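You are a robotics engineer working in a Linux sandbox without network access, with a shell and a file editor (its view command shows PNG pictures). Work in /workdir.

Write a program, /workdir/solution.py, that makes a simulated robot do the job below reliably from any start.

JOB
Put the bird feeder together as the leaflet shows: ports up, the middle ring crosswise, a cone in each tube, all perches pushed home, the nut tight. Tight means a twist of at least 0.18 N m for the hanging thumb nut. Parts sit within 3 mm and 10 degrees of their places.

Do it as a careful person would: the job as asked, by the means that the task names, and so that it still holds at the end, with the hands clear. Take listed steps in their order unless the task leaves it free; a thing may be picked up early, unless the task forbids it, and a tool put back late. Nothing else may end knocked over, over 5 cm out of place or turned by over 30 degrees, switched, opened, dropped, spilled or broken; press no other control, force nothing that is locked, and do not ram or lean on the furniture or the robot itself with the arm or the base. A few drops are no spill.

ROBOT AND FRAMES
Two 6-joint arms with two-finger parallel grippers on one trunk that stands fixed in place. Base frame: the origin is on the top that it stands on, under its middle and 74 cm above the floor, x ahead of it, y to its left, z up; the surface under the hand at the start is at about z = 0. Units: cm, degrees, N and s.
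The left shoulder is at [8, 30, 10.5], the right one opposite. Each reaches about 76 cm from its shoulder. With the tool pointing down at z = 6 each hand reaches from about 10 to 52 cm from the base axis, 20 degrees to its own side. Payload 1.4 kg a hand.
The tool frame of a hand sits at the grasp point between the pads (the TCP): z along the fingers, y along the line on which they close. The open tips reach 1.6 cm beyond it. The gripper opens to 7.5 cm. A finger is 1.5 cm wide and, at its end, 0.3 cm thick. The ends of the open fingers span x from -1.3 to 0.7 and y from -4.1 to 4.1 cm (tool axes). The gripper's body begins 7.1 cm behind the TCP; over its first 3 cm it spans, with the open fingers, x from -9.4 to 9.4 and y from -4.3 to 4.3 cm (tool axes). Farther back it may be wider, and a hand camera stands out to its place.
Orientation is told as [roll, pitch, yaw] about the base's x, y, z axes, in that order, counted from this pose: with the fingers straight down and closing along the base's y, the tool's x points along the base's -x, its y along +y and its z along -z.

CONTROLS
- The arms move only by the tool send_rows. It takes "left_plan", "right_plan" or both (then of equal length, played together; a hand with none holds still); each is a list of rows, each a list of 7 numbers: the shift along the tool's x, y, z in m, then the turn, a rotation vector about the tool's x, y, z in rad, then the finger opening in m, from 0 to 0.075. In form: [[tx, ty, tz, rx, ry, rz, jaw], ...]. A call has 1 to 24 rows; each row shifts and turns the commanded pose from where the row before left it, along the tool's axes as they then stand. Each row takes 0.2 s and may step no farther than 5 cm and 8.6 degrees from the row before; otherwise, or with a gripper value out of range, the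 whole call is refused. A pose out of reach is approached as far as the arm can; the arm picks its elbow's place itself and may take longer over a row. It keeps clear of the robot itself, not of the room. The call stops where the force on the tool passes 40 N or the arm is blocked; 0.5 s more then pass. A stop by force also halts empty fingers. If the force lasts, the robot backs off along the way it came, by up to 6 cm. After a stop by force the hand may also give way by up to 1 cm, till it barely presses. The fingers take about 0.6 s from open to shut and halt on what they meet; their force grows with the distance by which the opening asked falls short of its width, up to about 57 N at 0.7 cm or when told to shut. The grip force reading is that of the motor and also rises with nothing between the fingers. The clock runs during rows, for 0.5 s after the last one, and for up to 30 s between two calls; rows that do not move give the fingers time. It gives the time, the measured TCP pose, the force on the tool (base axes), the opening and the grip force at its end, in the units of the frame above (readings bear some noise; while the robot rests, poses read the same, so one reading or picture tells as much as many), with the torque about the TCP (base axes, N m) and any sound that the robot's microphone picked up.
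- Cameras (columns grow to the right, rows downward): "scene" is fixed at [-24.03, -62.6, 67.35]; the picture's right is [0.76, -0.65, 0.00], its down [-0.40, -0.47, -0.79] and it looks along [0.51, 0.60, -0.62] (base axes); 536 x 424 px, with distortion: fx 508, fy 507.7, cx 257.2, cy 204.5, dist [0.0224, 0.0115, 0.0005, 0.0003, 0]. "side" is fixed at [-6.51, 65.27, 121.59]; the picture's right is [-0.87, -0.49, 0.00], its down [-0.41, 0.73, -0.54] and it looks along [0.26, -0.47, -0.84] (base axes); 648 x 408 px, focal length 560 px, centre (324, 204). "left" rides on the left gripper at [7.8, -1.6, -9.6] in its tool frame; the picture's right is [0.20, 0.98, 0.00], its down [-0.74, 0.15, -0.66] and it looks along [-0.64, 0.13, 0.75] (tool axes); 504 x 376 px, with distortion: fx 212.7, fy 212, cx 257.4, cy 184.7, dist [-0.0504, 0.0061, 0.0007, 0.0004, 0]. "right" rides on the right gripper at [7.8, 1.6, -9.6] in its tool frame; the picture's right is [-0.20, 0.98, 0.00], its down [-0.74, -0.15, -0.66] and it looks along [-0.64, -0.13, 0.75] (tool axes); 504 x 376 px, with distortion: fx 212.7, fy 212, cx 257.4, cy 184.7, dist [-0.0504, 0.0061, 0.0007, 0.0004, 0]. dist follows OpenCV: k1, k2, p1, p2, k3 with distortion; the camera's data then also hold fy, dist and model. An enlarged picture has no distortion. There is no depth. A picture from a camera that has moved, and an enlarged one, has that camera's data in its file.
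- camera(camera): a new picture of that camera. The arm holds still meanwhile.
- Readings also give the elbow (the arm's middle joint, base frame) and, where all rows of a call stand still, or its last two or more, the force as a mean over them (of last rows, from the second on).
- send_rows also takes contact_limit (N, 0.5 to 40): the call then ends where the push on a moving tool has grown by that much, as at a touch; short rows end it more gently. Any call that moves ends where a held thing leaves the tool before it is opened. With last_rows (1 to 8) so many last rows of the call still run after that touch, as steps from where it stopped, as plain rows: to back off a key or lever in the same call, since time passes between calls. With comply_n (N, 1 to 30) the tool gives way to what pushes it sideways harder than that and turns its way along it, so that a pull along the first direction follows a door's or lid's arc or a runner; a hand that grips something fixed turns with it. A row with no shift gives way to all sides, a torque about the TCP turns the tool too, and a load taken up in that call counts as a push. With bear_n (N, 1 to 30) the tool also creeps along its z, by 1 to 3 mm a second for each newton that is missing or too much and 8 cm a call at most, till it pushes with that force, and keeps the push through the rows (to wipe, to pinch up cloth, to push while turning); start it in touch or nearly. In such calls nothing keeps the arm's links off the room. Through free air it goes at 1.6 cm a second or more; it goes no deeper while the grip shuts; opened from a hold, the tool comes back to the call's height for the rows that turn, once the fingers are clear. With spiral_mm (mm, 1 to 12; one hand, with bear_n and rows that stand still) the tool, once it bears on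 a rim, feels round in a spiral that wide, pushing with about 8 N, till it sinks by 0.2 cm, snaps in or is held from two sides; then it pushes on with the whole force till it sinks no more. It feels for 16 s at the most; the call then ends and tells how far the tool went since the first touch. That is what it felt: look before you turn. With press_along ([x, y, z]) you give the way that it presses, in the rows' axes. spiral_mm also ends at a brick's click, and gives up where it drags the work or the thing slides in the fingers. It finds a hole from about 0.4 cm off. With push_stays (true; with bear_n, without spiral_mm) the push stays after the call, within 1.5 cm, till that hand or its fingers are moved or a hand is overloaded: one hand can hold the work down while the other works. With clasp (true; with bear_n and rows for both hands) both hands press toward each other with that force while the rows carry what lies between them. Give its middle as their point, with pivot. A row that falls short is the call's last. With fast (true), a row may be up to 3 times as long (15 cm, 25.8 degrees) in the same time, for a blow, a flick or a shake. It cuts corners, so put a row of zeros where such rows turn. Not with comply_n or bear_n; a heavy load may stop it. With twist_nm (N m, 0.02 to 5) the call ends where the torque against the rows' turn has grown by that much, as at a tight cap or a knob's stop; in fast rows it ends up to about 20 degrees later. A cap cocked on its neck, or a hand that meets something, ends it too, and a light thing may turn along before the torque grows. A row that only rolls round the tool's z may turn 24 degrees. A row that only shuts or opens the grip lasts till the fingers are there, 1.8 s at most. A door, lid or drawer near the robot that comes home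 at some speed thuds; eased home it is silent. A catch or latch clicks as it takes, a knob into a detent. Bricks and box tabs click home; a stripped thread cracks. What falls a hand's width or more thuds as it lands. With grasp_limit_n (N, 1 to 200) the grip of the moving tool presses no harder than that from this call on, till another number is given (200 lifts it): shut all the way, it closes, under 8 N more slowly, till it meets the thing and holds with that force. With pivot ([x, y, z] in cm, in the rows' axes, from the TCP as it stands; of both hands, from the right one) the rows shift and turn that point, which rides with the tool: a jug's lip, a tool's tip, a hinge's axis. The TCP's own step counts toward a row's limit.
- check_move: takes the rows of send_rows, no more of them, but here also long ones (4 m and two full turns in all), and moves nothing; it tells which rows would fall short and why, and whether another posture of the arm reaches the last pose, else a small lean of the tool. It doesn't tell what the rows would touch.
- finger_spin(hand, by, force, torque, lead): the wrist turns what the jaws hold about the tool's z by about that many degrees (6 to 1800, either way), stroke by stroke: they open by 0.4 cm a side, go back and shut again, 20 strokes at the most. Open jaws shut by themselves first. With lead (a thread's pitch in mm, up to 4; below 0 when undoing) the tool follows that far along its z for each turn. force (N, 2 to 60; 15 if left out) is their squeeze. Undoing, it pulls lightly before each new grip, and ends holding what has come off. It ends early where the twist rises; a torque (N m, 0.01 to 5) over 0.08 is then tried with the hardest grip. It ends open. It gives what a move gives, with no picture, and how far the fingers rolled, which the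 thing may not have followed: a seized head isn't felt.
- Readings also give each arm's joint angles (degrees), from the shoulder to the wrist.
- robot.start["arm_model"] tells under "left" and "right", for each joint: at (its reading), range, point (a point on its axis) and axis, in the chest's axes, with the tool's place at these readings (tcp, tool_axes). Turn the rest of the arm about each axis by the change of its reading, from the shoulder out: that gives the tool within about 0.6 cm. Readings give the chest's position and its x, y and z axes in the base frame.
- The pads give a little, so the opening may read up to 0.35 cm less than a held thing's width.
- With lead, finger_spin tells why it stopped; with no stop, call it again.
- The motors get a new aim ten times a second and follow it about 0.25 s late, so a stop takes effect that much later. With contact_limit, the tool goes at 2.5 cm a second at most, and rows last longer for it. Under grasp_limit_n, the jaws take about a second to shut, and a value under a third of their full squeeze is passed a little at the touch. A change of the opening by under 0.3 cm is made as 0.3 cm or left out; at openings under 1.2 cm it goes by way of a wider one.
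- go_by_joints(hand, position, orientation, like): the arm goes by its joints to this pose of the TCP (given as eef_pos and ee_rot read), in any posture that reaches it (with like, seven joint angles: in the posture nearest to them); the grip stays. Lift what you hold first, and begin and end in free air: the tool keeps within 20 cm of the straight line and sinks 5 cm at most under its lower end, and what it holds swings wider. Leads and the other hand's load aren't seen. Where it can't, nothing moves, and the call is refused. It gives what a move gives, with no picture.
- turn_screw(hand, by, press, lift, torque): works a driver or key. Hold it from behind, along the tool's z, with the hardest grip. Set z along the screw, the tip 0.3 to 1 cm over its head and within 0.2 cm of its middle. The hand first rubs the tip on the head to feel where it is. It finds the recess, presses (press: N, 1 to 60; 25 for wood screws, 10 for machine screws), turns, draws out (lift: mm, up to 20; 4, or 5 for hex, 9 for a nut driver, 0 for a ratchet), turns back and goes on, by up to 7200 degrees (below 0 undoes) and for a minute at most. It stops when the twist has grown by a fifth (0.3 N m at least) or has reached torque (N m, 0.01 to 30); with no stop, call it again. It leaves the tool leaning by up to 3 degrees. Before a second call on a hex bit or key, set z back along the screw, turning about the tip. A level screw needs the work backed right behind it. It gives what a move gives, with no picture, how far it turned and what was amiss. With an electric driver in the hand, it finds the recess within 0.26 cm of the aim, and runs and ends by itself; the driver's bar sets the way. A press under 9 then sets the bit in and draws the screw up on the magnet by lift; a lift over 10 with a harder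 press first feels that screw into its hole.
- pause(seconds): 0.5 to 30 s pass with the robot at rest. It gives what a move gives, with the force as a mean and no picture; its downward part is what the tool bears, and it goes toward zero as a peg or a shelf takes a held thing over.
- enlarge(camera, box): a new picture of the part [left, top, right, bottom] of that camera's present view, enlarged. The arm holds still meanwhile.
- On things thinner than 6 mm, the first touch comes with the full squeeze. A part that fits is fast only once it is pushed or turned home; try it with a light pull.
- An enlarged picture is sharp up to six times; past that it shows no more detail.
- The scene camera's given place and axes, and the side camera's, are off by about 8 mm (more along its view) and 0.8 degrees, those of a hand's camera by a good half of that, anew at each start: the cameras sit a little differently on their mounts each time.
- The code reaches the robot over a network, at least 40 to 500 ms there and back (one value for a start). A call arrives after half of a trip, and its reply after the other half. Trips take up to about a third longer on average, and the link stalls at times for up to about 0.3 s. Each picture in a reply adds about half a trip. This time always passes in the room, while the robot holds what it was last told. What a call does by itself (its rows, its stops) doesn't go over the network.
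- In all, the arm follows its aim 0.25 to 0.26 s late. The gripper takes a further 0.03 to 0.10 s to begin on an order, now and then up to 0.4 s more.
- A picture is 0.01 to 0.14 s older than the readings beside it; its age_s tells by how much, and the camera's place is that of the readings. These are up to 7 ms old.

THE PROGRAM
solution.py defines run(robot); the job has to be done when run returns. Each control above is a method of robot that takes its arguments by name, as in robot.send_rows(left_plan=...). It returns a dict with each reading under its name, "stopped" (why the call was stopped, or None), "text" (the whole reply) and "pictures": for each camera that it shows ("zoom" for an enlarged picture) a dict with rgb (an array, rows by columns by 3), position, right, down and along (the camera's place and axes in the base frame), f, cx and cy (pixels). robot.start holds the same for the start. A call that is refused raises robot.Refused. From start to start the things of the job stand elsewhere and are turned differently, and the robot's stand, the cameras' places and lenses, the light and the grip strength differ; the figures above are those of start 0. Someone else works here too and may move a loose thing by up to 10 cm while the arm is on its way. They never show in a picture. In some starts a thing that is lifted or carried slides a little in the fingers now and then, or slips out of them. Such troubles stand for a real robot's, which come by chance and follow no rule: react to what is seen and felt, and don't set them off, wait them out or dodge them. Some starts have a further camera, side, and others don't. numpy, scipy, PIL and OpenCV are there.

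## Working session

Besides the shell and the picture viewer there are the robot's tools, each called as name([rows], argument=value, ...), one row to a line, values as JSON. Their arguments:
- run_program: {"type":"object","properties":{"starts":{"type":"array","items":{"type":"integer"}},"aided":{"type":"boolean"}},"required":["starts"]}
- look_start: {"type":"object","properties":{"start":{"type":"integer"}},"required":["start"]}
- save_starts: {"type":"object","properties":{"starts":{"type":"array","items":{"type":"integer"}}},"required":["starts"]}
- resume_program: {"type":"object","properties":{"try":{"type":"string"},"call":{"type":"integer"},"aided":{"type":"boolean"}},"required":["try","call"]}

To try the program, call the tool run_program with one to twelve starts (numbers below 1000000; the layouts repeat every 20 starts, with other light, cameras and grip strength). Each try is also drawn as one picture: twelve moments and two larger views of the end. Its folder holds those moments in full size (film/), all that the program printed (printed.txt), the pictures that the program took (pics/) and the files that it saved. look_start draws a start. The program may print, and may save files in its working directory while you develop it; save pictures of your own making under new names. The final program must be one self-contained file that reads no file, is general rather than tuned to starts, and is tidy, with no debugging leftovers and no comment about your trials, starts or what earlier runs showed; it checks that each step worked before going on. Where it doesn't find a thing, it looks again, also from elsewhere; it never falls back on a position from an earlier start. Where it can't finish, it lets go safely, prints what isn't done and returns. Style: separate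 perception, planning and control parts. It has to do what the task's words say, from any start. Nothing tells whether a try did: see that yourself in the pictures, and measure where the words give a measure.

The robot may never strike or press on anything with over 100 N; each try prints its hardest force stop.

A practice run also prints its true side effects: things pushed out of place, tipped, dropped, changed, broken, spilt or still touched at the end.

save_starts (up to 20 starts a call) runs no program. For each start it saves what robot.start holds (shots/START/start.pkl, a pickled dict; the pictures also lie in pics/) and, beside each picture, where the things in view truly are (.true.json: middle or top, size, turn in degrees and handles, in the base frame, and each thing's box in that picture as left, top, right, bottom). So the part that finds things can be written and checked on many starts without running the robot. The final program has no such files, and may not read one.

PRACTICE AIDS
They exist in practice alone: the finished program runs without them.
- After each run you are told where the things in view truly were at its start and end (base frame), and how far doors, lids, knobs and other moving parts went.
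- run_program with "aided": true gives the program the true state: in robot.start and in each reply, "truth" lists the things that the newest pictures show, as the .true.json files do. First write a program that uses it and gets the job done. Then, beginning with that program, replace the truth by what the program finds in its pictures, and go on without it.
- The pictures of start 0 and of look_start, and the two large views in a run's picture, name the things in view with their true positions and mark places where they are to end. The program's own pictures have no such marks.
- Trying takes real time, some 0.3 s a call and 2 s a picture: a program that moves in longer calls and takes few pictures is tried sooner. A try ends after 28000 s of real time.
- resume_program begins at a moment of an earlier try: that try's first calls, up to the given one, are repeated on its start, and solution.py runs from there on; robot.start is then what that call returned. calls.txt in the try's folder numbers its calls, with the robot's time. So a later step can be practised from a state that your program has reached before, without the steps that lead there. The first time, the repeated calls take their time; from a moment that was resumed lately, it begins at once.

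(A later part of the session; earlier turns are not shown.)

```bash
cd /workdir; cat src/00_head.py src/10_geometry.py src/20_camera.py
```

```text
"""Assembles the bird feeder with two arms. Lengths are in cm, poses are 4 x 4 matrices."""
import copy
import itertools
from collections import Counter
from contextlib import contextmanager, suppress
from dataclasses import dataclass, field, replace
from functools import cached_property, partial

import cv2
import numpy as np
from scipy.spatial import cKDTree
from scipy.spatial.distance import cdist
from scipy.spatial.transform import Rotation


class Trouble(Exception):
    """A step didn't work out."""


# ======================================================================================
# Geometry and kinematics
# ======================================================================================

X, Y, Z = np.eye(3)
FINGERS_DOWN = np.diag([-1.0, 1.0, -1.0, 1.0])
JOINTS = [0, 1, 3, 4, 5, 6]         # the six real joints among the seven readings
UPRIGHT_ARM = np.radians([0, 0, 90, 90, 90, 0])
WRIST_AT, HAND_WEIGHT_AT = (-4.4, 0, -16.6), (-4, 0, -14)
SAG_PER_CM = np.array([0, 0.01, 0.017, 0.03, 0.075, 0])
COMPLIANCE = 0.01 / np.array([350, 380, 380, 20, 20, 20])       # radians for each N cm
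norm = np.linalg.norm


def unit(v):
    return v / np.maximum(norm(v, axis=-1, keepdims=True), 1e-12)


def rotation(vector):
    return cv2.Rodrigues(np.asarray(vector, float))[0]


def rotation_vector(matrix):
    return Rotation.from_matrix(matrix).as_rotvec()


def make_pose(matrix=np.eye(3), position=(0, 0, 0)):
    pose = np.eye(4)
    pose[:3, :3], pose[:3, 3] = matrix, position
    return pose


def shift(vector):
    return make_pose(position=vector)


def turn(axis, degrees):
    return make_pose(rotation(np.radians(degrees) * axis))


def inverse(pose):
    return make_pose(pose[:3, :3].T, -pose[:3, :3].T @ pose[:3, 3])


def transform(pose, points):
    return np.asarray(points) @ pose[:3, :3].T + pose[:3, 3]


def nudged(pose, step):
    """The pose shifted by step[:3] and turned about its own origin by step[3:] (outer axes)."""
    return make_pose(rotation(step[3:]) @ pose[:3, :3], pose[:3, 3] + step[:3])


def difference(goal, pose):
    """The step that nudges pose to goal."""
    return np.r_[goal[:3, 3] - pose[:3, 3], rotation_vector(goal[:3, :3] @ pose[:3, :3].T)]


def orthonormal(columns):
    u, _, v = np.linalg.svd(np.transpose(columns))
    return u @ v


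def heading(vector):
    return np.degrees(np.arctan2(vector[1], vector[0]))


def direction(degrees):
    return turn(Z, degrees)[:3, 0]


def wrapped(degrees, period=360):
    return (degrees + period / 2) % period - period / 2


def angle_between(a, b):
    return np.degrees(np.arccos(np.clip(unit(a) @ unit(b), -1, 1)))


def hand_pose(position, azimuth, tilt):
    """A tool that closes level and leans from straight down toward the azimuth."""
    return shift(position) @ turn(Z, azimuth) @ turn(Y, -tilt) @ FINGERS_DOWN


class Chain:
    """Kinematics of one arm, kept for its upper arm upright and its fingers straight down."""

    def __init__(self, model, chest):
        self.zero = np.radians(model["at"])[JOINTS]
        self.low, self.high = np.radians(model["range"])[JOINTS].T
        self.points = np.array(model["point"])[JOINTS] + chest
        self.axes = unit(np.array(model["axis"])[JOINTS])
        self.tool = make_pose(orthonormal(model["tool_axes"]), np.array(model["tcp"]) + chest)
        self.tool, self.points, self.axes = self.links(UPRIGHT_ARM)
        self.zero = UPRIGHT_ARM

    def move(self, change):
        """Stands the whole arm elsewhere."""
        self.points, self.tool = transform(change, self.points), change @ self.tool
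        self.axes = self.axes @ change[:3, :3].T

    def links(self, q):
        """The tool's pose, a point on each joint's axis, and those axes."""
        matrix, origin = np.eye(3), np.zeros(3)
        points, axes = np.empty((2, 6, 3))
        for i, angle in enumerate(q - self.zero):
            points[i], axes[i] = matrix @ self.points[i] + origin, matrix @ self.axes[i]
            matrix = matrix @ rotation(self.axes[i] * angle)
            origin = points[i] - matrix @ self.points[i]
        return make_pose(matrix, origin) @ self.tool, points, axes

    def forward(self, q):
        return self.links(q)[0]

    def jacobian(self, q, rider=np.eye(4)):
        """The pose of a frame that rides on the tool, and how each joint nudges it."""
        pose, points, axes = self.links(q)
        pose = pose @ rider
        return pose, np.vstack([np.cross(axes, pose[:3, 3] - points).T, axes.T])

    def sag(self, q):
        """How far the hand's weight bends each joint beyond its motor."""
        levers = -self.jacobian(q, shift(HAND_WEIGHT_AT))[1][2]
        return np.radians(SAG_PER_CM * levers)

    def strain(self, q, force, rider):
        """How far each joint's command has to lead for the tool to exert that force at the rider."""
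        return COMPLIANCE * (force @ self.jacobian(q, rider)[1][:3])

    def solve(self, goal, seed):
        """Joint angles near the seed that give the pose, limits aside; None if there are none."""
        q, scale = np.array(seed, float), np.array([0.05, 0.05, 0.05, 1, 1, 1])
        for _ in range(25):
            pose, jacobian = self.jacobian(q)
            error, jacobian = difference(goal, pose) * scale, jacobian * scale[:, None]
            if norm(error) < 2e-5:
                return q
            step = np.linalg.solve(jacobian.T @ jacobian + 1e-4 * np.eye(6), jacobian.T @ error)
            q += step * min(1, 0.6 / np.abs(step).max())
        return None

    def margin(self, q):
        """Degrees left to the nearest joint limit."""
        return np.degrees(min((q - self.low).min(), (self.high - q).min()))

    def ease(self, q):
        """The same, where a tightly folded elbow counts as a limit too."""
        return min(self.margin(q), np.degrees(q[2]) - 22)

    def reach(self, goal, margin=2):
        """Elbow-up joint angles for the pose, or None if it is out of reach."""
        foot, shoulder, elbow, wrist, cross, _ = self.points
        drop = wrist[2] - cross[2]
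        centre = transform(goal @ inverse(self.tool), wrist - drop * Z) - foot
        swing = turn(Z, heading(centre))[:3, :3]
        bend = swing.T @ goal[:3, :3] @ self.tool[:3, :3].T
        pitch = np.arctan2(bend[0, 2], bend[2, 2])
        roll, spin = np.arcsin(np.clip(-bend[1, 2], -1, 1)), np.arctan2(bend[1, 0], bend[1, 1])
        span = centre @ swing + drop * rotation(pitch * Y)[:, 2] + foot - shoulder
        span, upper, fore = (complex(v[2], v[0]) for v in (span, elbow - shoulder, wrist - elbow))
        cosine = (abs(span) ** 2 + abs(upper) ** 2 - abs(fore) ** 2) / (2 * abs(span * upper))
        if abs(cosine) > 0.99:
            return None
        lean = np.angle(span / upper) - np.arccos(cosine)
        slope = np.angle((span - upper * np.exp(1j * lean)) / fore)
        angles = [np.radians(heading(centre)), lean, slope - lean, pitch - slope, roll, spin]
        q = self.zero + np.sum(self.axes * [Z, Y, Y, Y, X, Z], 1) * angles
        return self.solve(goal, q) if self.margin(q) >= margin else None


# ======================================================================================
# Perception: pictures and the calibration of the arms
# ======================================================================================

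def doubt(shifts, degrees):
    """How far a pose may be off, along and about three axes."""
    return np.r_[np.ones(3) * shifts, np.radians(np.ones(3) * degrees)]


CAMERA_DOUBT = doubt(0.7, 0.4)
VIEW_DOUBT = doubt(0.07, 0.15)
SURE = doubt(0.003, 0.01)


class View:
    """A picture with its lens and the pose of its camera (x right, y down, z ahead)."""

    def __init__(self, picture):
        self.rgb = np.ascontiguousarray(picture["rgb"], np.uint8)
        self.size = np.array(self.rgb.shape[1::-1])
        self.focal = np.array([picture["f"], picture.get("fy", picture["f"])], float)
        self.centre = np.array([picture["cx"], picture["cy"]], float) - 0.5
        self.lens = np.array(picture.get("dist", np.zeros(5)), float)
        axes = orthonormal([picture["right"], picture["down"], picture["along"]])
        self.pose = make_pose(axes, picture["position"])
        self.hand = self.q = None       # the arm that carries the camera, and its joint readings
        self.blinds = []                # (shape, pose) of the fingers when it was taken
        self.gain = np.ones(3)          # undoes the camera's colour cast
        self._ridges = {}

    @property
    def eye(self):
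        return self.pose[:3, 3]

    def move(self, change):
        self.pose = change @ self.pose
        self.blinds = [(shape, change @ pose) for shape, pose in self.blinds[:3]] + self.blinds[3:]

    def project(self, points):
        local = (np.asarray(points) - self.eye) @ self.pose[:3, :3]
        depth = np.maximum(local[..., 2], 1e-3)
        x, y = np.clip(local[..., 0] / depth, -3, 3), np.clip(local[..., 1] / depth, -3, 3)
        k1, k2, p1, p2, k3 = self.lens
        r2 = x * x + y * y
        radial = 1 + r2 * (k1 + r2 * (k2 + r2 * k3))
        bent = [x * radial + 2 * p1 * x * y + p2 * (r2 + 2 * x * x),
                y * radial + 2 * p2 * x * y + p1 * (r2 + 2 * y * y)]
        return np.stack(bent, -1) * self.focal + self.centre

    def local_rays(self, pixels):
        bent = (np.reshape(pixels, (-1, 1, 2)) - self.centre) / self.focal
        flat = cv2.undistortPointsIter(bent, np.eye(3), self.lens, None, None, (3, 30, 1e-9))
        return unit(np.c_[flat[:, 0], np.ones(len(flat))])

    def shows(self, pixels, border=0):
        return np.all((pixels >= border) & (pixels <= self.size - 1 - border), axis=-1)

    def frame(self, points):
        """The part of the picture, of its own proportions, that holds the points."""
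        pixels = np.clip(self.project(points), 0, self.size)
        half = self.size / 2 * np.clip(((np.ptp(pixels, axis=0) + 30) / self.size).max(), 1 / 6, 1)
        middle = np.clip((pixels.min(0) + pixels.max(0)) / 2, half, self.size - half)
        return [int(round(edge)) for edge in (*(middle - half), *(middle + half))]

    @cached_property
    def hsv(self):
        balanced = np.float32(np.minimum(self.rgb * self.gain / 255, 1))
        return cv2.cvtColor(cv2.GaussianBlur(balanced, (0, 0), 1), cv2.COLOR_RGB2HSV)

    @property
    def finger_colour(self):
        return self.rgb[cv2.dilate(self.free, np.ones((15, 15))) == 0].mean(0)

    @cached_property
    def free(self):
        """1 for each pixel that the camera's own fingers leave free, else 0."""
        free = np.ones(self.rgb.shape[:2], np.float32)
        for shape, pose in self.blinds[:2]:
            for corners in self.project(transform(pose, shape.faces)):
                cv2.fillConvexPoly(free, np.int32(corners), 0)
        return cv2.erode(free, np.ones((5, 5)))

    @cached_property
    def edges(self):
        """Each pixel's colour gradient, as its size times (cos, sin) of twice its direction."""
        smooth = cv2.GaussianBlur(np.float32(self.rgb + 8.0) ** 0.7, (0, 0), 1.0)
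        smooth = smooth @ np.float32([[0.6, 0.6, 0.6], [1.4, -1.4, 0], [0.8, 0.8, -1.6]]).T
        right, down = cv2.Scharr(smooth, -1, 1, 0), cv2.Scharr(smooth, -1, 0, 1)
        doubled = np.dstack([np.sum(right ** 2 - down ** 2, 2), 2 * np.sum(right * down, 2)])
        return doubled / np.sqrt(norm(doubled, axis=2, keepdims=True) + 1e-6)

    @cached_property
    def grain(self):
        """The strength of edges that are mere noise."""
        return max(2.5 * np.percentile(norm(self.edges[::3, ::3], axis=2), 20), 5)

    def ridges(self, width):
        """The crests of the edges, of strength 1 at most, fading off over so many pixels."""
        width = max(1, round(width))
        if width not in self._ridges:
            size = norm(self.edges, axis=2)
            angle = np.arctan2(self.edges[..., 1], self.edges[..., 0]) / 2
            slopes = [np.int16(size * along) for along in (np.cos(angle), np.sin(angle))]
            crest = cv2.Canny(*slopes, 1.5 * self.grain, 2.5 * self.grain, L2gradient=True) > 0
            crest[0, 0] = True
            gap, nearest = cv2.distanceTransformWithLabels(np.uint8(~crest), cv2.DIST_L2, 3,
                                                           labelType=cv2.DIST_LABEL_PIXEL)
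            crests = self.edges[crest] / (size[crest, None] + 0.5 * self.grain)
            fading = np.exp(-0.25 * (gap[..., None] / width) ** 2)
            self._ridges[width] = np.float32(crests[nearest - 1] * fading)
        return self._ridges[width]


def find_features(view):
    """Rays (camera axes) and descriptors of the picture's features."""
    grey = cv2.cvtColor(view.rgb, cv2.COLOR_RGB2GRAY)
    points, descriptors = cv2.SIFT_create(1200, contrastThreshold=0.02).detectAndCompute(grey, None)
    if len(points) < 2:
        return np.zeros((0, 3)), np.zeros((0, 128))
    rays = view.local_rays(np.array([point.pt for point in points]) - 0.25)
    return rays, np.sqrt(descriptors / descriptors.sum(1, keepdims=True))


def match_features(first, second):
    """Pairs of rays that see the same spot of the room from two places."""
    if min(len(first[0]), len(second[0])) < 20:
        return None
    likeness = first[1] @ second[1].T
    best = likeness.argmax(1)
    gaps = np.sqrt(np.maximum(2 - 2 * np.partition(likeness, -2, axis=1)[:, -2:], 0))
    sure = (gaps[:, 1] < 0.8 * gaps[:, 0]) & (likeness.argmax(0)[best] == np.arange(len(best)))
    sure &= norm(first[0] - second[0][best], axis=1) > 0.015       # not riding with the camera
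    a, b = first[0][sure], second[0][best[sure]]
    if len(a) < 14:
        return None
    _, fits = cv2.findEssentialMat(a[:, :2] / a[:, 2:], b[:, :2] / b[:, 2:], np.eye(3),
                                   cv2.RANSAC, 0.999, 0.006, 300)
    if fits is None or fits.sum() < 12:
        return None
    return a[fits[:, 0] > 0], b[fits[:, 0] > 0]


def epipolar_system(pose_a, pose_b, rays_a, rays_b, scale):
    """Normal equations in two cameras' steps that bring matched rays to meet, and their misses."""
    a, b = rays_a @ pose_a[:3, :3].T, rays_b @ pose_b[:3, :3].T
    baseline = pose_b[:3, 3] - pose_a[:3, 3]
    across_a, across_b = np.cross(baseline, a), np.cross(baseline, b)
    size = np.sqrt(np.sum(across_a ** 2 + across_b ** 2, 1, keepdims=True))
    miss = np.sum(across_a * b, 1, keepdims=True) / size
    by_shift = np.cross(a, b) - miss / size * (np.cross(a, across_a) + np.cross(b, across_b))
    weight = 1 / np.hypot(2 * scale, 2 * miss)
    rows = np.c_[-by_shift, np.cross(across_b, a), by_shift, np.cross(b, across_a)] * weight / size
    return rows.T @ rows, rows.T @ (miss * weight)[:, 0], miss[:, 0]


def match_views(views):
    """(first view, second view, matched rays) for all pairs of views that overlap."""
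    features = [find_features(view) for view in views]
    pairs = [(i, j, match_features(features[i], features[j]))
             for i, j in itertools.combinations(range(len(views)), 2)]
    return [(i, j, rays) for i, j, rays in pairs if rays is not None]


def calibrate_arms(arms, views, pairs):
    """Finds what the readings of each arm are off by, such that all the hands' views agree.

    Returns, for each arm, the joints' offsets, the camera's pose on the tool and the shift of the
    arm's foot.
    """
    if len(pairs) < max(len(views), 20):
        raise Trouble("too few views overlap to calibrate the arms")
    arm_doubt = np.r_[np.radians([2, 1, 1, 4, 4, 4]), CAMERA_DOUBT, [1.5, 1.5, 0.4]]
    play = np.radians([0.1, 0.05, 0.05, 0.05, 0.1, 0.1])
    stiffness = np.r_[np.tile(arm_doubt, len(arms)), np.tile(play, len(views))] ** -2
    values = np.zeros(len(stiffness))
    by_arm, by_view = values[:15 * len(arms)].reshape(-1, 15), values[15 * len(arms):].reshape(-1, 6)
    for scale in np.r_[np.geomspace(0.05, 0.0015, 12), [0.0015] * 12]:
        poses, chain_rule = [], np.zeros((len(views), 6, len(values)))
        for i, view in enumerate(views):
            k = [arm.name for arm in arms].index(view.hand)
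            chain, mount = arms[k].motors, nudged(arms[k].mount, by_arm[k, 6:12])
            q = view.q + by_arm[k, :6] + chain.sag(view.q) + by_view[i]
            pose, by_joint = chain.jacobian(q, mount)
            poses.append(shift(by_arm[k, 12:]) @ pose)
            by_mount = np.kron(np.eye(2), pose[:3, :3] @ mount[:3, :3].T)
            chain_rule[i, :, 15 * k:15 * k + 15] = np.c_[by_joint, by_mount, np.eye(6, 3)]
            chain_rule[i, :, 15 * len(arms) + 6 * i:][:, :6] = by_joint
        curvature, slope, misses = np.zeros((6 * len(views),) * 2), np.zeros(6 * len(views)), []
        for i, j, rays in pairs:
            block, pull, miss = epipolar_system(poses[i], poses[j], *rays, scale)
            places = np.r_[6 * i:6 * i + 6, 6 * j:6 * j + 6]
            curvature[np.ix_(places, places)] += block
            slope[places] += pull
            misses.append(miss)
        chain_rule = chain_rule.reshape(-1, len(values))
        values -= np.linalg.solve(chain_rule.T @ curvature @ chain_rule + np.diag(stiffness),
                                  chain_rule.T @ slope + stiffness * values)
    print("cal", len(pairs), np.degrees(np.median(np.abs(np.concatenate(misses)))).round(3), np.degrees(by_view.std(0)), *[f"\n   {np.degrees(v[:6])} {v[6:9]} {np.degrees(v[9:12])} {v[12:]}" for v in by_arm])  # DEV
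    if np.median(np.abs(np.concatenate(misses))) > 0.003:
        raise Trouble("the views don't agree on a calibration of the arms")
    return [(v[:6], nudged(arm.mount, v[6:12]), v[12:]) for arm, v in zip(arms, by_arm)]


def triangulate(views, pairs):
    """The spots of the room where matched rays meet at a fair angle."""
    spots = []
    for i, j, rays in pairs:
        a, b = rays[0] @ views[i].pose[:3, :3].T, rays[1] @ views[j].pose[:3, :3].T
        baseline, normal = views[j].eye - views[i].eye, np.cross(a, b)
        depth = np.sum(np.cross(baseline, b) * normal, 1) / np.sum(normal ** 2, 1)
        good = (norm(normal, axis=1) > 0.2) & (depth > 12) & (np.abs(unit(normal) @ baseline) < 0.3)
        spots.append((views[i].eye + a * depth[:, None])[good])
    return np.concatenate(spots)
```

```bash
cd /workdir; cat src/60_arm.py
```

```text
# ======================================================================================
# Control: the arms
# ======================================================================================

MAX_ROWS = 24
FRICTION_LAG = np.radians([0.1, 0.1, 0.07, 0.25, 0.28, 0.3])
NO_PUSH = np.zeros(3), np.eye(4)
PACE = np.array([40, 40, 35, 30, 25, 25])                       # cm of way that a radian counts for


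def eased(count):
    """Fractions of a move that start and end gently."""
    t = np.arange(1, count + 1) / count
    return t if count < 4 else 0.5 * t + 0.25 * (1 - np.cos(np.pi * t))


def take_picture(robot, camera, box):
    """A camera's view, or that box of it enlarged."""
    reply = robot.camera(camera=camera) if box is None else robot.enlarge(camera=camera, box=box)
    DEV.last = reply  # DEV
    return View(reply["pictures"][camera if box is None else "zoom"])


def play(paths, rest=0, **options):
    """Leads each arm through its true joint angles, then rests; tells if a wanted touch ended it."""
    aims = {arm: arm.aims_for(path, 3 if options.get("fast") else 1) for arm, path in paths.items()}
    count = max(map(len, aims.values())) - 1 + rest
    aims = {arm: poses + poses[-1:] * (count + 1 - len(poses)) for arm, poses in aims.items()}
    lead = next(iter(aims))
    for first in range(0, count, MAX_ROWS):
        legs = {arm: poses[first:first + MAX_ROWS + 1] for arm, poses in aims.items()}
        plans = {arm.name + "_plan": arm.rows_for(leg) for arm, leg in legs.items()}
        try:
            reply = lead.robot.send_rows(**plans, **options)
        except lead.robot.Refused as refusal:
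            for arm in legs:
                arm.q_goal = arm.q
            raise Trouble(f"a move was refused: {refusal}") from refusal
        lead.read(reply)
        lead.partner.read(reply)
        stop = reply["stopped"] or ("out of reach" if "out of reach" in reply["text"] else None)
        for arm, leg in legs.items():
            arm.aim = leg[-1]
            if reply["stopped"] or f"{arm.name} hand out of reach" in reply["text"]:
                arm.halted(leg, reply["text"])
        DEV.move(lead, plans, options, reply)  # DEV
        if stop and "twist_nm" in options and ("torque" in stop or "twist" in stop):
            return True
        for arm in (lead, lead.partner):
            if stop and f"({arm.name} hand): the held thing left" in stop and arm.jaw < OPEN:
                arm.set_jaw(OPEN)
        if stop:
            raise Trouble(f"the {lead.name} arm was stopped: {stop}")
    return False


class Arm:
    """Moves one arm in true poses, by way of what its motors have to read for them."""

    def __init__(self, robot, name):
        start = robot.start
        self.robot, self.name = robot, name
        self.motors = Chain(start["arm_model"][name], start["chest position"])
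        self.chain = copy.copy(self.motors)
        self.offsets = np.zeros(6)
        self.partner = None
        self.read(start)
        self.aim = self.told            # the commanded pose, as the motors tell poses
        self.home = self.q_goal = self.q
        self.lead = np.zeros(6)         # how far the command runs ahead, against friction
        self.push = NO_PUSH             # the force that it exerts, and where on the tool
        self.jaw = OPEN
        self.lens = View(start["pictures"][name])
        self.greys = []                 # the colours in which its camera has shown the fingers
        self.camera = self.mount = inverse(self.told) @ self.lens.pose

    def read(self, reply):
        angles = Rotation.from_euler("xyz", reply[self.name + "_ee_rot"], degrees=True)
        self.told = make_pose(angles.as_matrix(), reply[self.name + "_eef_pos"]) @ FINGERS_DOWN
        self.q_told = np.radians(reply[self.name + "_joint angles"])[JOINTS]
        self.q_told = self.joints_for(self.told)
        self.width = reply[self.name + "_gripper_width"]
        self.force = np.array(reply.get(self.name + "_mean force", reply[self.name + "_force"]))
        self.torque = np.array(reply[self.name + "_wrist_torque"])

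    def joints_for(self, told):
        q = self.motors.solve(told, self.q_told)
        return self.q_told if q is None else q

    def true_joints(self, q_told):
        return q_told + self.offsets + self.motors.sag(q_told)

    def told_for(self, q):
        return self.motors.forward(q - self.offsets - self.motors.sag(q - self.offsets))

    @property
    def q(self):
        return self.true_joints(self.q_told)

    @property
    def place(self):
        return self.chain.forward(self.q)

    @property
    def goal(self):
        return self.chain.forward(self.q_goal)

    @property
    def calibrated(self):
        return self.offsets.any()

    @property
    def foot(self):
        return self.chain.points[0]

    @property
    def opening(self):
        return max(self.width, self.jaw)

    @property
    def lag(self):
        """How far something keeps the hand from its goal."""
        return self.place[:3, 3] - self.goal[:3, 3]

    def grips(self, part):
        return self.jaw == 0 and -0.45 < self.width - part.kind.width < 0.16

    def adopt(self, offsets, camera, foot):
        """Takes on a calibration."""
        self.q_goal = self.q_goal + offsets - self.offsets
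        self.offsets, self.camera = offsets, camera
        self.chain = copy.copy(self.motors)
        self.chain.low, self.chain.high = self.motors.low + offsets, self.motors.high + offsets
        self.chain.move(shift(foot))

    def prospect(self, tool, opening=OPEN):
        """The view, without a picture of its own, that the camera would have from that pose."""
        view = copy.copy(self.lens)
        view.pose, view.blinds = tool @ self.camera, hand_shapes(tool, opening)
        return view

    def look(self, points=None):
        """A picture of the hand's camera, enlarged to frame the points if there are any."""
        view = take_picture(self.robot, self.name, None if points is None else self.prospect(self.place).frame(points))
        view.q, view.hand, view.width = self.q_told, self.name, self.width
        self.locate(view)
        view.blinds += hand_shapes(self.partner.place, self.partner.width)
        if points is None:
            self.greys.append(view.finger_colour)
        view.gain = FINGER_GREY / np.median(self.greys, axis=0)
        DEV.view(self, view, DEV.last)  # DEV
        return view

    def locate(self, view):
        tool = self.chain.forward(self.true_joints(view.q))
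        view.pose, view.blinds = tool @ self.camera, hand_shapes(tool, view.width)

    def aims_for(self, path, stride):
        """The commanded poses, from the present one on, that lead through the joint angles."""
        aims, before, (force, rider) = [self.aim], self.q, self.push
        for q in path:
            share = np.clip((q - before) / np.radians(0.1), -1, 1)
            self.lead = self.lead * (1 - np.abs(share)) + FRICTION_LAG * share
            self.q_goal = before = q
            q = np.clip(q + self.lead + self.chain.strain(q, force, rider), self.chain.low + 0.02, self.chain.high - 0.02)
            step = difference(self.told_for(q), aims[-1])
            pieces = int(max(norm(step[:3]) / 4.8, norm(step[3:]) / np.radians(8.3)) / stride) + 1
            aims += [nudged(aims[-1], step * (k + 1) / pieces) for k in range(pieces)]
        return aims

    def rows_for(self, aims):
        steps = [inverse(a) @ b for a, b in zip(aims, aims[1:])]
        return [np.r_[step[:3, 3] / 100, rotation_vector(step[:3, :3]), self.jaw / 100].round(9).tolist()
                for step in steps]

    def halted(self, leg, text):
        """Finds the commanded pose again after a stop on the way through these aims."""
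        self.aim, self.q_goal = self.told, self.q
        self.lead, self.push = np.zeros(6), NO_PUSH
        if "on the row's line" in text:
            line = [nudged(a, t * difference(b, a)) for a, b in zip(leg, leg[1:])
                    for t in np.linspace(0, 1, 20)]
            self.aim = min(line, key=lambda aim: norm(difference(aim, self.told) / doubt(1, 10)))

    def sweep(self, waypoints, speed=22, rest=1):
        """Goes by the joints through the waypoints, at about that many cm a second."""
        path, q = [], self.q_goal
        for goal in waypoints:
            way = np.abs((goal - q) * PACE).max()
            path += [q + (goal - q) * t for t in eased(int(way / (0.2 * speed)) + 1)]
            q = goal
        return play({self: path}, rest)

    def path_through(self, poses):
        q, path = self.q_goal, []
        for pose in poses:
            solved = self.chain.solve(pose, q)
            q = q if solved is None else solved
            path.append(q)
        return path

    def line(self, goal, speed=8, rest=0, **options):
        """Goes straight to a pose, at about that many cm a second."""
        start, step = self.goal, difference(goal, self.goal)
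        count = int(max(norm(step[:3]), 20 * norm(step[3:])) / (0.2 * speed)) + 1
        return play({self: self.path_through(nudged(start, step * t) for t in eased(count))}, rest, **options)

    def swing(self, spot, degrees, speed=35, **options):
        """Goes round the vertical through the spot, at about that many degrees a second."""
        start = shift(-spot) @ self.goal
        poses = [shift(spot) @ turn(Z, degrees * t) @ start for t in eased(int(abs(degrees) / (0.2 * speed)) + 1)]
        return play({self: self.path_through(poses)}, **options)

    def anchor(self):
        """In free air the hand rests near its commanded pose; takes that up anew, and says so, if it doesn't."""
        astray = norm(difference(self.aim, self.told) / doubt(1.5, 3)) > 1
        if astray:
            print("   ASTRAY", DEV.calls, self.name, difference(self.aim, self.told) / doubt(1, 1))  # DEV
            self.aim, self.q_goal, self.lead = self.told, self.q, np.zeros(6)
        return astray

    def trim(self):
        """After a move through free air: learns from how far the arm has ended off its goal."""
        miss = difference(self.told, self.told_for(self.q_goal))
        if self.anchor():
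            return np.inf
        self.aim = nudged(self.aim, miss * np.repeat([0.4, 0.2], 3))
        return norm(miss[:3])

    def settle(self, goal, within=0.15, tries=3):
        """Goes straight to a pose in free air, and again while it ends too far off."""
        free = self.force[2]
        for _ in range(tries):
            self.line(goal, 6)
            if self.force[2] > free + 13 and self.lag[2] > 0.35:
                raise Trouble(f"the {self.name} hand has come down on something")
            if self.trim() < within:
                break

    def touch_down(self, goal):
        """Comes down to a pose in small steps, or till something bears the hand."""
        self.line(shift(0.8 * Z) @ goal, 5)
        free = self.force[2]
        for height in (0.5, 0.25, 0.05, -0.1):
            self.line(shift(height * Z) @ goal)
            print("   down", height, round(self.force[2] - free, 1), self.lag)  # DEV
            if self.force[2] > free + 6:
                break

    @contextmanager
    def backing_out(self):
        """Takes the hand straight back to where it is now if there is trouble."""
        start = self.goal
        try:
            yield
        except Trouble:
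            self.push = self.partner.push = NO_PUSH
            with suppress(Trouble):
                self.line(start, 4)
            raise

    def exert(self, force, point):
        """From the next move on, the hand pushes with that force at that point."""
        self.push = force, shift(transform(inverse(self.goal), point))

    def strength(self, way, point):
        """The most force that it can exert that way at the point, as its command may lead only so far."""
        strain = self.chain.strain(self.q_goal, way, shift(transform(inverse(self.goal), point)))
        lead = difference(self.chain.forward(self.q_goal + strain), self.goal)
        return min(10.5 / norm(lead[:3]), np.radians(22.5) / norm(lead[3:]))

    def bear_down(self, forces, point):
        """Presses down at the point with one of the forces after the other."""
        for force in forces:
            self.exert(-force * Z, point)
            play({self: [self.q_goal]})

    def set_jaw(self, opening, **options):
        self.jaw = min(OPEN, opening)
        return play({self: []}, 1, **options)
```

```bash
cd /workdir; cat src/50_space.py src/55_plan.py
```

```text
# ======================================================================================
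# Planning: free space and paths
# ======================================================================================

def balls(points, radius):
    spheres = np.full((np.size(points) // 3, 4), float(radius))
    spheres[:, :3] = points
    return spheres


def rod_of_balls(start, end, count, radius):
    return balls(start + np.arange(count)[:, None] / (count - 1) * (end - start), radius)


FINGER_BALLS = balls(np.r_[FINGERS[1].marks[::5], FINGERS[1].sample(30)], 0.15)
PALM_BALLS = np.r_[
    balls(np.linspace((-8.9, -3.8, -6.7), (-8.9, 3.8, -6.7), 13), 0.5),
    balls(list(itertools.product((-7.9, -4.4, -0.9), (-2.8, 0, 2.8), [-8.0])), 1.8),
    balls(np.linspace((-4.4, 0, -11), (-4.4, 0, -18), 3), 3.2),
    balls([(-8, 0, -10.5)], 1.8)]
PLATE = np.array(list(itertools.product((-2, 2), (-9, -6, 6, 9), [-5.8])))


class Body:
    """An arm in one posture, as balls: where it truly is, or where its motors' readings put it."""

    def __init__(self, arm, q, opening=OPEN, told=False):
        links = arm.motors.links(q - arm.offsets) if told else arm.chain.links(q)
        self.tool, (foot, shoulder, elbow, wrist, cross, _), axes = links
        camera = arm.mount[:3, 3]
        finger = FINGER_BALLS + [0, opening / 2, 0, 0]
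        gripper = np.vstack([finger, finger * [1, -1, 1, 1], PALM_BALLS, balls(camera, 1.6),
                             balls(camera - (0.4, 0, 1.6), 1.9), rod_of_balls((-1, 0, -11.7), camera, 6, 0.7)])
        gripper[:, :3] = transform(self.tool, gripper[:, :3])
        motor = ((cross - wrist) @ axes[4]) * axes[4]
        self.fingers = gripper[:2 * len(finger)]
        self.hand = np.vstack([self.fingers[::5], gripper[2 * len(finger):], balls(wrist, 5),
                               rod_of_balls(cross + 0.2 * motor, cross + 0.8 * motor, 2, 3.9)])
        self.moving = np.vstack([self.hand, balls(elbow, 6), rod_of_balls(elbow + 3 * Z, wrist, 8, 5)])
        self.upper = np.vstack([balls(foot + PLATE, 3.8 if told else 2), balls([foot - 2 * Z, shoulder - 1.6 * Z], 5.6),
                                rod_of_balls(shoulder, elbow, 10, 4.6)])
        self.all = np.vstack([self.moving, self.upper])


def gap_between(first, second):
    return (cdist(first[:, :3], second[:, :3]) - first[:, 3:] - second[:, 3]).min()


def arms_gap(arm, q, other_q):
    """How far two arms are apart, in truth and by the readings that the robot itself goes by."""
    return min(gap_between(Body(arm, q, arm.opening, told).all,
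                           Body(arm.partner, other_q, arm.partner.opening, told).all) for told in (False, True))


TRUNK_BALLS = np.r_[balls(np.linspace((0, 0, 8), (0, 0, 60), 20), 3), balls((0, 0, 2), 6.5)]
LEVERS = np.array([45, 45, 40, 28, 22, 13])     # about how far a joint moves the hand, per radian
FAR = 5.0


def travel(start, goal):
    return norm((goal - start) * LEVERS)


def screened(points, eye, spheres):
    """Which of the points the balls hide from the eye."""
    rays, centres = points - eye, spheres[:, :3] - eye
    along = np.clip(unit(rays) @ centres.T, 0, norm(rays, axis=1, keepdims=True))
    return np.any(np.sum(centres ** 2, 1) - 2 * along * (unit(rays) @ centres.T) + along ** 2 < spheres[:, 3] ** 2, 1)


class Space:
    """The room that one arm has among the things, and beside the other arm in the given postures."""

    def __init__(self, arm, scene, without=(), partner=None):
        self.arm, self.scene, other = arm, scene, arm.partner
        parts = [part for part in scene.parts if part not in without]
        carriers = (None, other) if partner is None else (None,)
        things = [scene.fixtures] + [part.points for part in parts if part.carrier in carriers]
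        if scene.base in parts and scene.unchecked:
            things.append(transform(scene.base.place, scene.unchecked.points))
        self.things = cKDTree(np.concatenate(things))
        self.robot = [np.concatenate([TRUNK_BALLS] + [Body(other, q, other.opening, told).all
                                                      for q in ([other.q] if partner is None else partner)])
                      for told in (False, True)]
        self.load = np.concatenate([np.zeros((0, 3))] + [transform(part.pose, part.kind.points)
                                                         for part in parts if part.carrier is arm])

    def gap(self, spheres):
        """How far the balls are from all things, up to FAR."""
        return self.things.query(spheres[:, :3], distance_upper_bound=2 * FAR + 1)[0] - spheres[:, 3]

    def gaps(self, q, opening=None):
        """How far the arm and its load are from the robot itself, from the table and from the things."""
        opening = self.arm.opening if opening is None else opening
        body = Body(self.arm, q, opening)
        load = balls(transform(body.tool, self.load[::3]), 0.1)
        own = min(gap_between(np.vstack([body.hand, load]), body.upper),
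                  gap_between(np.vstack([body.moving, load]), self.robot[False]))
        if own < FAR + 2:
            told = Body(self.arm, q, opening, True)
            own = min(own + 0.5, gap_between(told.hand, told.upper), gap_between(told.moving, self.robot[True]))
        own = min(own, norm((transform(body.tool, WRIST_AT) - self.arm.foot)[:2]) - 1)     # a dead point of the arm
        moving = np.vstack([body.moving, body.fingers, load, body.upper[-6:]])
        floor = moving[:, 2] - moving[:, 3] + 0.3
        floor -= self.scene.level(moving) if floor.min() < FAR else 0
        return np.minimum(FAR, (own - 0.6, floor.min(), self.gap(moving).min()))

    def clearance(self, q, opening=None):
        return self.gaps(q, opening).min()

    def advance(self, start, goal, needs):
        """The last posture on the straight way to the goal that keeps the clearance needs(q)."""
        way, gone, last = max(travel(start, goal), 1e-6), 0, start
        while last is not goal:
            q = start + (goal - start) * gone / way if gone < way else goal
            spare = self.clearance(q) - needs(q)
            if spare < 0:
                break
            last, gone = q, gone + 0.6 + 0.8 * spare
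        return last

    def route(self, start, goal, margin):
        """Joint waypoints of a free way to the goal, or None. Grows a tree from either end."""
        ends = [(q, self.clearance(q) - 0.3) for q in (start, goal)]

        def needs(q):
            return min(margin, *(gap + 0.04 * margin * travel(end, q) for end, gap in ends))

        if self.advance(start, goal, needs) is goal:
            return [goal]
        chain, trees = self.arm.chain, [[[start]], [[goal]]]
        for attempt in range(700):
            spot = start + (goal - start) * CHANCE.random()
            spot += CHANCE.normal(size=6) * CHANCE.uniform(2, min(8 + attempt / 6, 35)) / LEVERS
            spot, branches = np.clip(spot, chain.low + 0.05, chain.high - 0.05), {}
            for k in (attempt % 2, 1 - attempt % 2):
                branch = min(trees[k], key=lambda way: travel(way[-1], spot))
                end = self.advance(branch[-1], spot, needs)
                branches[k] = branch + [end if end is spot else 0.2 * branch[-1] + 0.8 * end]
                if end is not spot and travel(branch[-1], end) < 1.5:
                    break
                trees[k].append(branches[k])
                spot = branches[k][-1]
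            if len(branches) == 2 and branches[0][-1] is branches[1][-1]:
                return self.shortened(branches[0] + branches[1][-2::-1], needs)[1:]
        return None

    def shortened(self, way, needs):
        """Cuts the corners of a way, and leaves out the waypoints that aren't needed."""
        for _ in range(12 * len(way)):
            if len(way) < 3:
                break
            k = CHANCE.integers(1, len(way) - 1)
            before, after = way[k - 1], way[k + 1]
            inner = CHANCE.dirichlet((1, 4, 1)) @ way[k - 1:k + 2]
            if self.advance(before, after, needs) is after:
                del way[k]
            elif self.advance(inner, after, needs) is after and self.advance(inner, before, needs) is before:
                way[k] = inner
        return way

    def comfort(self, tool, opening=None, clearance=0.0):
        """From 0 to 1, how far a pose is from joint limits and from touching; 0 if it won't do."""
        q = self.arm.chain.reach(tool)
        if q is None:
            return 0
        rooms = self.gaps(q, opening) - clearance
        roominess = np.prod(np.minimum((0.3, 0.7, 0.1) + rooms * (0.4, 0.5, 0.6), 1))
        return 0 if rooms.min() < 0 else roominess * np.clip(0.3 + self.arm.chain.ease(q) / 25, 0.1, 1)


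# ======================================================================================
# Planning: where to look from, how to grasp, where to work
# ======================================================================================

SIGHT = np.array([1.8, 0, 3.0])         # the camera has a free view through this point of the tool
HOVER = shift(4.5 * Z)
CHANCE = np.random.default_rng(0)


def climb(merit, low, high, draws=1000, steps=120):
    """The values in these bounds with the highest merit found; None if none has any."""
    starts = CHANCE.uniform(low, high, (draws, len(low)))
    peaks = []
    for best, values in sorted(((merit(values), values) for values in starts), key=lambda peak: -peak[0])[:4]:
        for size in np.geomspace(0.06, 0.01, steps):
            step = np.clip(values + CHANCE.normal(0, size * np.subtract(high, low)), low, high)
            best, values = max((best, values), (merit(step), step), key=lambda peak: peak[0])
        peaks.append((best, values))
    best, values = max(peaks, key=lambda peak: peak[0])
    print("   climb", merit.__qualname__.split(".")[0], np.array([peak[0] for peak in peaks]), values.round())  # DEV
    return values if best > 0 else None


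def aimed(arm, target, aside, tilt, lean, roll, distance):
    """A pose of the hand from which its camera looks at the target."""
    eye = arm.camera[:3, 3]
    return (hand_pose(target, heading(target - arm.foot) + aside, tilt) @ turn(X, lean) @ turn(Z, roll)
            @ shift(-eye - distance * unit(SIGHT - eye)))


def detail(view, points):
    """From 0 to 1, how well a view shows each of these points of the table."""
    rays = view.eye - points
    free = read_pixels(view.free, view.project(points)[None])[0] * (-rays @ view.pose[:3, 2] > 1)
    return free * np.minimum(1, np.maximum(unit(rays)[:, 2], points[:, 2] > 8) * 900 / np.sum(rays ** 2, 1))


def survey_postures(space, points, count, tilts=(-25, 30), clearance=3.5):
    """Postures whose views between them show the points several times over."""
    arm, options = space.arm, []
    for _ in range(6000):
        tool = aimed(arm, CHANCE.choice(points), *CHANCE.uniform((-180, tilts[0], -30, 0, 23), (180, tilts[1], 30, 0, 34)))
        if len(options) < 10 * count + 20 and space.comfort(tool, clearance=clearance) > 0.45:
            options.append((arm.chain.reach(tool), detail(arm.prospect(tool), points)))
    wanted, chosen = np.ones(len(points)), []
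    while options and len(chosen) < count:
        q, shown = options.pop(np.argmax([wanted @ shown for _, shown in options]))
        wanted *= 1 - 0.5 * shown
        chosen.append(q)
    return chosen


def tour(start, postures):
    """The postures in an order that keeps the way short."""
    order, left = [start], list(postures)
    while left:
        order.append(left.pop(np.argmin([travel(order[-1], q) for q in left])))
    return order[1:]


def grasp_at(point, azimuth, tilt):
    """The hand with its finger tips either side of the point."""
    return hand_pose(point, azimuth, tilt) @ shift((-np.clip(tilt / 75, -0.5, 0.56), 0, -1.58))


def grasp_of(kind, azimuth, tilt, foot=(0, 0, 0)):
    """The hand that holds such a part upright with its foot there."""
    return grasp_at(foot + kind.grip * Z + kind.bite * direction(azimuth), azimuth, tilt)


def opening_for(kind):
    return min(OPEN, kind.width + 1.8)


def viewing_opening(kind):
    """An opening with which the fingers leave the view on such a part free."""
    return min(OPEN, 4 * kind.width)


def crossing(scene, arm, spot):
    """By how many degrees the arm has to swing past the base to get there."""
    inward = -np.sign(arm.foot[1])
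    return max(0, inward * (heading(spot - arm.foot) - heading(scene.base.middle - arm.foot)))


def ease_of(space, tool, kind):
    """How comfortable it is to come down to a pose from above, and to shut the fingers on such a part."""
    ease, wide = 1, opening_for(kind)
    for height, opening, clearance in ((0, wide, 0.2), (0, (wide + kind.width) / 2, 0.1), (0, kind.width, 0.1),
                                       (1.5, wide, 0.2), (3, wide, 0.2), (HOVER[2, 3], viewing_opening(kind), 0.2)):
        ease = ease and min(ease, space.comfort(shift(height * Z) @ tool, opening, clearance))
    return ease / (1 + crossing(space.scene, space.arm, tool[:3, 3]) / 20)


def meeting(scene, ring, perch, side):
    """Poses of the ring and of the perch in its socket's mouth that suit both arms."""
    arms = holder, pusher = ring.carrier, perch.carrier
    spaces = [Space(arm, scene, partner=[]) for arm in arms]
    mouth = socket_pose(side, 0)
    across = heading((inverse(ring.pose @ mouth))[:3, 1]) - heading(inverse(perch.pose)[:3, 2])

    def poses(values):
        *spot, aside, tilt, roll, twist = values
        place = hand_pose(spot, heading(spot - holder.foot) + aside, tilt) @ turn(Z, roll) @ ring.pose
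        return place, mouth @ turn(Z, across + twist)

    def merit(values):
        place, seat = poses(values)
        socket, postures, ease = place @ seat, [], 1
        tools = [place @ inverse(ring.pose)] + [socket @ shift(out * Z) @ inverse(perch.pose) for out in (-1.8, PERCH_CLEAR)]
        for arm, tool, push in zip((holder, pusher, pusher), tools, (PERCH_PUSH, -PERCH_PUSH, 0)):
            q = arm.chain.reach(tool, -20)
            if q is None:
                return -9
            strained = q + arm.chain.strain(q, push * socket[:3, 2], inverse(tool) @ socket)
            ease = min(ease, arm.chain.ease(q) / 26, (arm.chain.margin(strained) + 6) / 26)
            postures.append(q)
        if ease < 0.3:
            return ease - 5
        gap = arms_gap(holder, *postures[:2])
        room = min(spaces[0].clearance(postures[0]), spaces[1].clearance(postures[1]),
                   spaces[1].clearance(postures[2]) + 1)
        if min(gap - 0.8, room - 1.5) < 0:
            return min(gap - 0.8, room - 1.5) / 5
        off_base = norm((socket[:3, 3] - scene.base.middle)[:2])
        return (ease + min(gap / 2, 1) + room / FAR + 0.3 * min(off_base / 14, 1) - 2.3
                - 0.004 * sum(crossing(scene, arm, values[:3]) for arm in arms)
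                - 0.01 * values[2] - 0.5 * np.sin(np.radians(values[6])) ** 2)

    for draws in (2500, 5000, 10000):
        values = climb(merit, (12, -28, 6, -80, 0, -150, -90), (48, 28, 35, 80, 90, 150, 270), draws)
        if values is not None:
            return poses(values)
    raise Trouble("no room to bring a perch to its ring")


def lookout(space, points, distances, liking=lambda eye: 1, blinds=()):
    """A posture from which the camera sees all the points, or else most; the present one if that will do."""
    arm = space.arm

    def worth(tool, spare=0.0):
        q, view = arm.chain.reach(tool), arm.prospect(tool)
        if q is None:
            return -9
        seen = view.shows(view.project(points), 15) & unhidden(points, view, [*view.blinds, *blinds])
        lack = np.maximum(0, (np.mean(~seen) - spare, 1 - space.clearance(q, OPEN) / 2.5, 1 - arm.chain.ease(q) / 8)).sum()
        return liking(view.eye) - 0.3 + spare - (1 + 3 * lack if lack else 0)

    def pose(values):
        return aimed(arm, points.mean(0) + values[:3], *values[3:])

    if worth(arm.goal) > 0.5 and norm(arm.prospect(arm.goal).eye - points.mean(0)) < distances[1] + 3:
        return arm.q_goal
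    for draws, spare in ((400, 0), (3000, 0), (3000, 0.25)):
        values = climb(lambda values: worth(pose(values), spare), (-8, -8, -10, -90, 0, -25, -40, distances[0]),
                       (8, 8, 10, 90, 85, 25, 40, distances[1]), draws, 60)
        if values is not None:
            return arm.chain.reach(pose(values))
    return None


def sidestep(space):
    """A posture near the present one that is well clear of everything."""
    arm = space.arm

    def merit(change):
        q = arm.q_goal + change
        spare = min(space.clearance(q) - 3, (arm.chain.ease(q) - 5) / 5, 1)
        return spare + (1 - travel(arm.q_goal, q) / 60 if spare > 0 else 0)

    change = climb(merit, [-0.8] * 6, [0.8] * 6, 150, 40)
    return arm.home if change is None else arm.q_goal + change


def top_grasps(part):
    """(liking, pose of the hand) for taking a part from above."""
    axis = part.place[:3, 2]
    if part.kind is PERCH:
        under = 0.5 if part.middle[2] > 1.5 else 0.25
        return [(1 - abs(tilt + 10) / 30 - abs(lean) / 100, shift(part.middle) @ turn(axis, lean)
                 @ grasp_at(end * axis - under * Z, heading(end * axis), tilt))
                for end in (0.2, -0.2) for tilt in (0, -10, -20) for lean in range(-30, 31, 10)]
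    foot, yaw = part.place[:3, 3], heading(part.place[:3, 0])
    if part.tumbled:                    # the fingers stay above its sockets or, if it lies upside down, beside them
        if axis[2] > -0.3:
            grasps = [grasp_at(2.1 * Z + 0.3 * np.sign(tilt) * direction(aside), aside, tilt)
                      for aside in range(0, 360, 6) for tilt in range(-45, 91, 15)]
        else:
            grasps = [RING_FLIP @ grasp_at(1.2 * Z, side + aside, tilt)
                      for side in (0, 180) for aside in range(-45, 46, 15) for tilt in (-30, 55)]
        return [(1 - abs(tool[2, 1]) - abs(tool[2, 0] - 0.5) / 3, tool)
                for tool in part.place @ grasps if abs(tool[2, 1]) < 0.3]
    if abs(axis[2]) < 0.9:
        return [(0.5 + under - (abs(tilt) + abs(lean)) / 100, shift(part.middle) @ turn(axis, lean)
                 @ grasp_at(0.3 * axis - under * Z, heading(end * axis), tilt))
                for end in (1, -1) for under in (0.5, 0.25) for tilt in (0, 15, -15) for lean in range(-30, 31, 15)]
    if part.kind in RINGS:
        return [(1 - (abs(tilt) + abs(aside)) / 100, grasp_at(foot + 0.5 * Z, yaw + side + aside, tilt))
                for side in (0, 180) for aside in range(-45, 46, 15) for tilt in range(-30, 21, 10)]
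    return [(1 - abs(tilt) / 150 - abs(off) / 2, grasp_at(foot + part.kind.grip * Z, azimuth, tilt) @ shift(off * X))
            for azimuth in range(0, 360, 10) for tilt in range(-30, 31, 15) for off in (0, 0.3, -0.3)]


def from_above(scene, parts, arms):
    """(ease, arm, part, pose of the hand) for the one of the parts that is handiest from above."""
    options = []
    for part, arm in itertools.product(parts, arms):
        space = Space(arm, scene, without=[part], partner=[])
        options += [(ease_of(space, tool, part.kind) * liking * CHANCE.uniform(0.95, 1), arm, part, tool)
                    for liking, tool in top_grasps(part)]
    return max(options, key=lambda option: option[0], default=(0, None, None, None))


def threading_ways(scene, kind, seat):
    """(ease, arm, grasp, yaw of the part) for bringing a part down the rod to that pose."""
    foot, ways = scene.base.place[:3, 3], []
    for arm in scene.arms:
        space = Space(arm, scene, without=[scene.held_by(arm), scene.base], partner=[])
        for tilt, azimuth in itertools.product(kind.tilts, range(-120, 121, 6)):
            ease = min(space.comfort(grasp_of(kind, azimuth, tilt, foot + height * Z), OPEN, 0.6)
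                       for height in np.linspace(seat[2, 3], ROD_TOP + 2.5, 4))
            aside = wrapped(azimuth - heading(seat[:3, 0]), 180) if kind.period > 1 else 0
            if ease and abs(aside) < 58:
                ease *= 1 - (abs(aside) + abs(wrapped(azimuth - heading(foot - arm.foot)))) / 400
                ways.append((ease * CHANCE.uniform(0.93, 1), arm, grasp_of(kind, aside, tilt), azimuth - aside))
    if not ways:
        raise Trouble(f"no hand can bring the {kind.name} down the rod")
    return sorted(ways, key=lambda way: -way[0])


def stroke_range(scene, arm, grasp, heights):
    """The yaws, in clockwise order, through which a hand with that grasp can turn the nut."""
    space = Space(arm, scene, without=[scene.held_by(arm)], partner=[])
    spots = transform(scene.base.place, np.outer(heights, Z))

    def free(yaw):
        postures = [arm.chain.reach(shift(spot) @ turn(Z, yaw) @ grasp) for spot in spots]
        return all(q is not None and arm.chain.ease(q) > 8 and space.clearance(q, 4) > 0.3 for q in postures)

    runs = [list(run) for is_free, run in itertools.groupby(range(150, -151, -3), free) if is_free]
    return max(runs, key=len, default=[0])


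def holding(part, spot, yaw):
    """The pose of the hand that holds its part upright at the spot."""
    return shift(spot) @ turn(Z, yaw) @ inverse(part.pose)


def palm_gap(part):
    """How far the edge of the hand's body stays from the axis of the part that it holds."""
    axis = inverse(part.pose)
    return -transform(axis, PALM_EDGE)[:2] @ unit(axis[:2, 2])


def handiest(scene, parts, ways):
    """(ease, arm, part, its pose, grasp, yaw on the rod) for taking up one of the parts in one of the ways.

    A part looks the same from several sides, so its pose may be told as turned.
    """
    distinct = {}
    for ease, arm, grasp, yaw in ways:
        distinct.setdefault((arm, grasp.round(3).tobytes()), (ease, arm, grasp, yaw))
    options = []
    for part in parts:
        spaces = {arm: Space(arm, scene, without=[part], partner=[]) for arm in scene.arms}
        for angle in range(0, 360, max(part.kind.period, 10)):
            pose = part.place @ turn(Z, angle)
            options += [(ease * ease_of(spaces[arm], pose @ grasp, part.kind), arm, part, pose, grasp, yaw)
                        for ease, arm, grasp, yaw in distinct.values()]
    best = max(options, key=lambda option: option[0])
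    print("   handiest", best[1].name, round(best[0], 2), round(best[-1]))  # DEV
    return best


def staging_place(scene, part, taker, grasp):
    """Where a held part can be set down so that an arm can take it up with that grasp, or None."""
    giver, kind = part.carrier, part.kind
    spaces = [Space(arm, scene, without=[part], partner=[]) for arm in (giver, taker)]
    corners, outline = np.concatenate(scene.trays), kind.points[::5]

    def place(values):
        spot = scene.under(values)
        azimuth = heading(spot - taker.foot) + values[2]
        return shift(spot) @ turn(Z, azimuth - heading(grasp[:3, 2])) @ part.rest

    def turned(values):
        return place(values) @ turn(Z, values[3] // kind.period * kind.period)

    def merit(values):
        room = min(3, spaces[0].gap(balls(transform(place(values), outline), 0)).min())
        ease = ease_of(spaces[1], place(values) @ grasp, kind) if room > 1.2 else 0
        return ease and ease * room * ease_of(spaces[0], turned(values) @ inverse(part.pose), kind)

    values = climb(merit, (*corners.min(0) - 3, -60, 0), (*corners.max(0) + 3, 60, 359), 3000, 40)
    return None if values is None else turned(values)


def spare_place(scene, part):
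    """Where a held part can be set down out of the way, if need be where it came from.

    A ring that had tumbled goes down as nearly upright as may be, so that it settles on its foot.
    """
    arm, kind = part.carrier, part.kind
    space, corners = Space(arm, scene, without=[part], partner=[]), np.concatenate(scene.trays)
    lying = np.eye(4) if kind in RINGS else make_pose(part.origin[:3, :3])
    closing, most_lean = part.pose[1, :3], 90 * Part(kind, part.origin).tumbled

    def place(x, y, yaw, lean=0):
        return shift(scene.under(np.array([x, y]))) @ turn(Z, yaw) @ kind.grounded(lying @ turn(closing, lean))

    def merit(values):
        room = min(FAR, space.gap(balls(transform(place(*values[:3]), kind.points[::5]), 0)).min())
        ease = ease_of(space, place(*values) @ inverse(part.pose), kind) if room > 1.2 else 0
        return ease * room / (1 + norm(values[:2] - part.middle[:2]) / 50 + (values[3] / 35) ** 4)

    values = climb(merit, (*corners.min(0), 0, -most_lean), (*corners.max(0), 360, most_lean), 2000 + 40 * most_lean, 40)
    return part.origin if values is None else place(*values)
```

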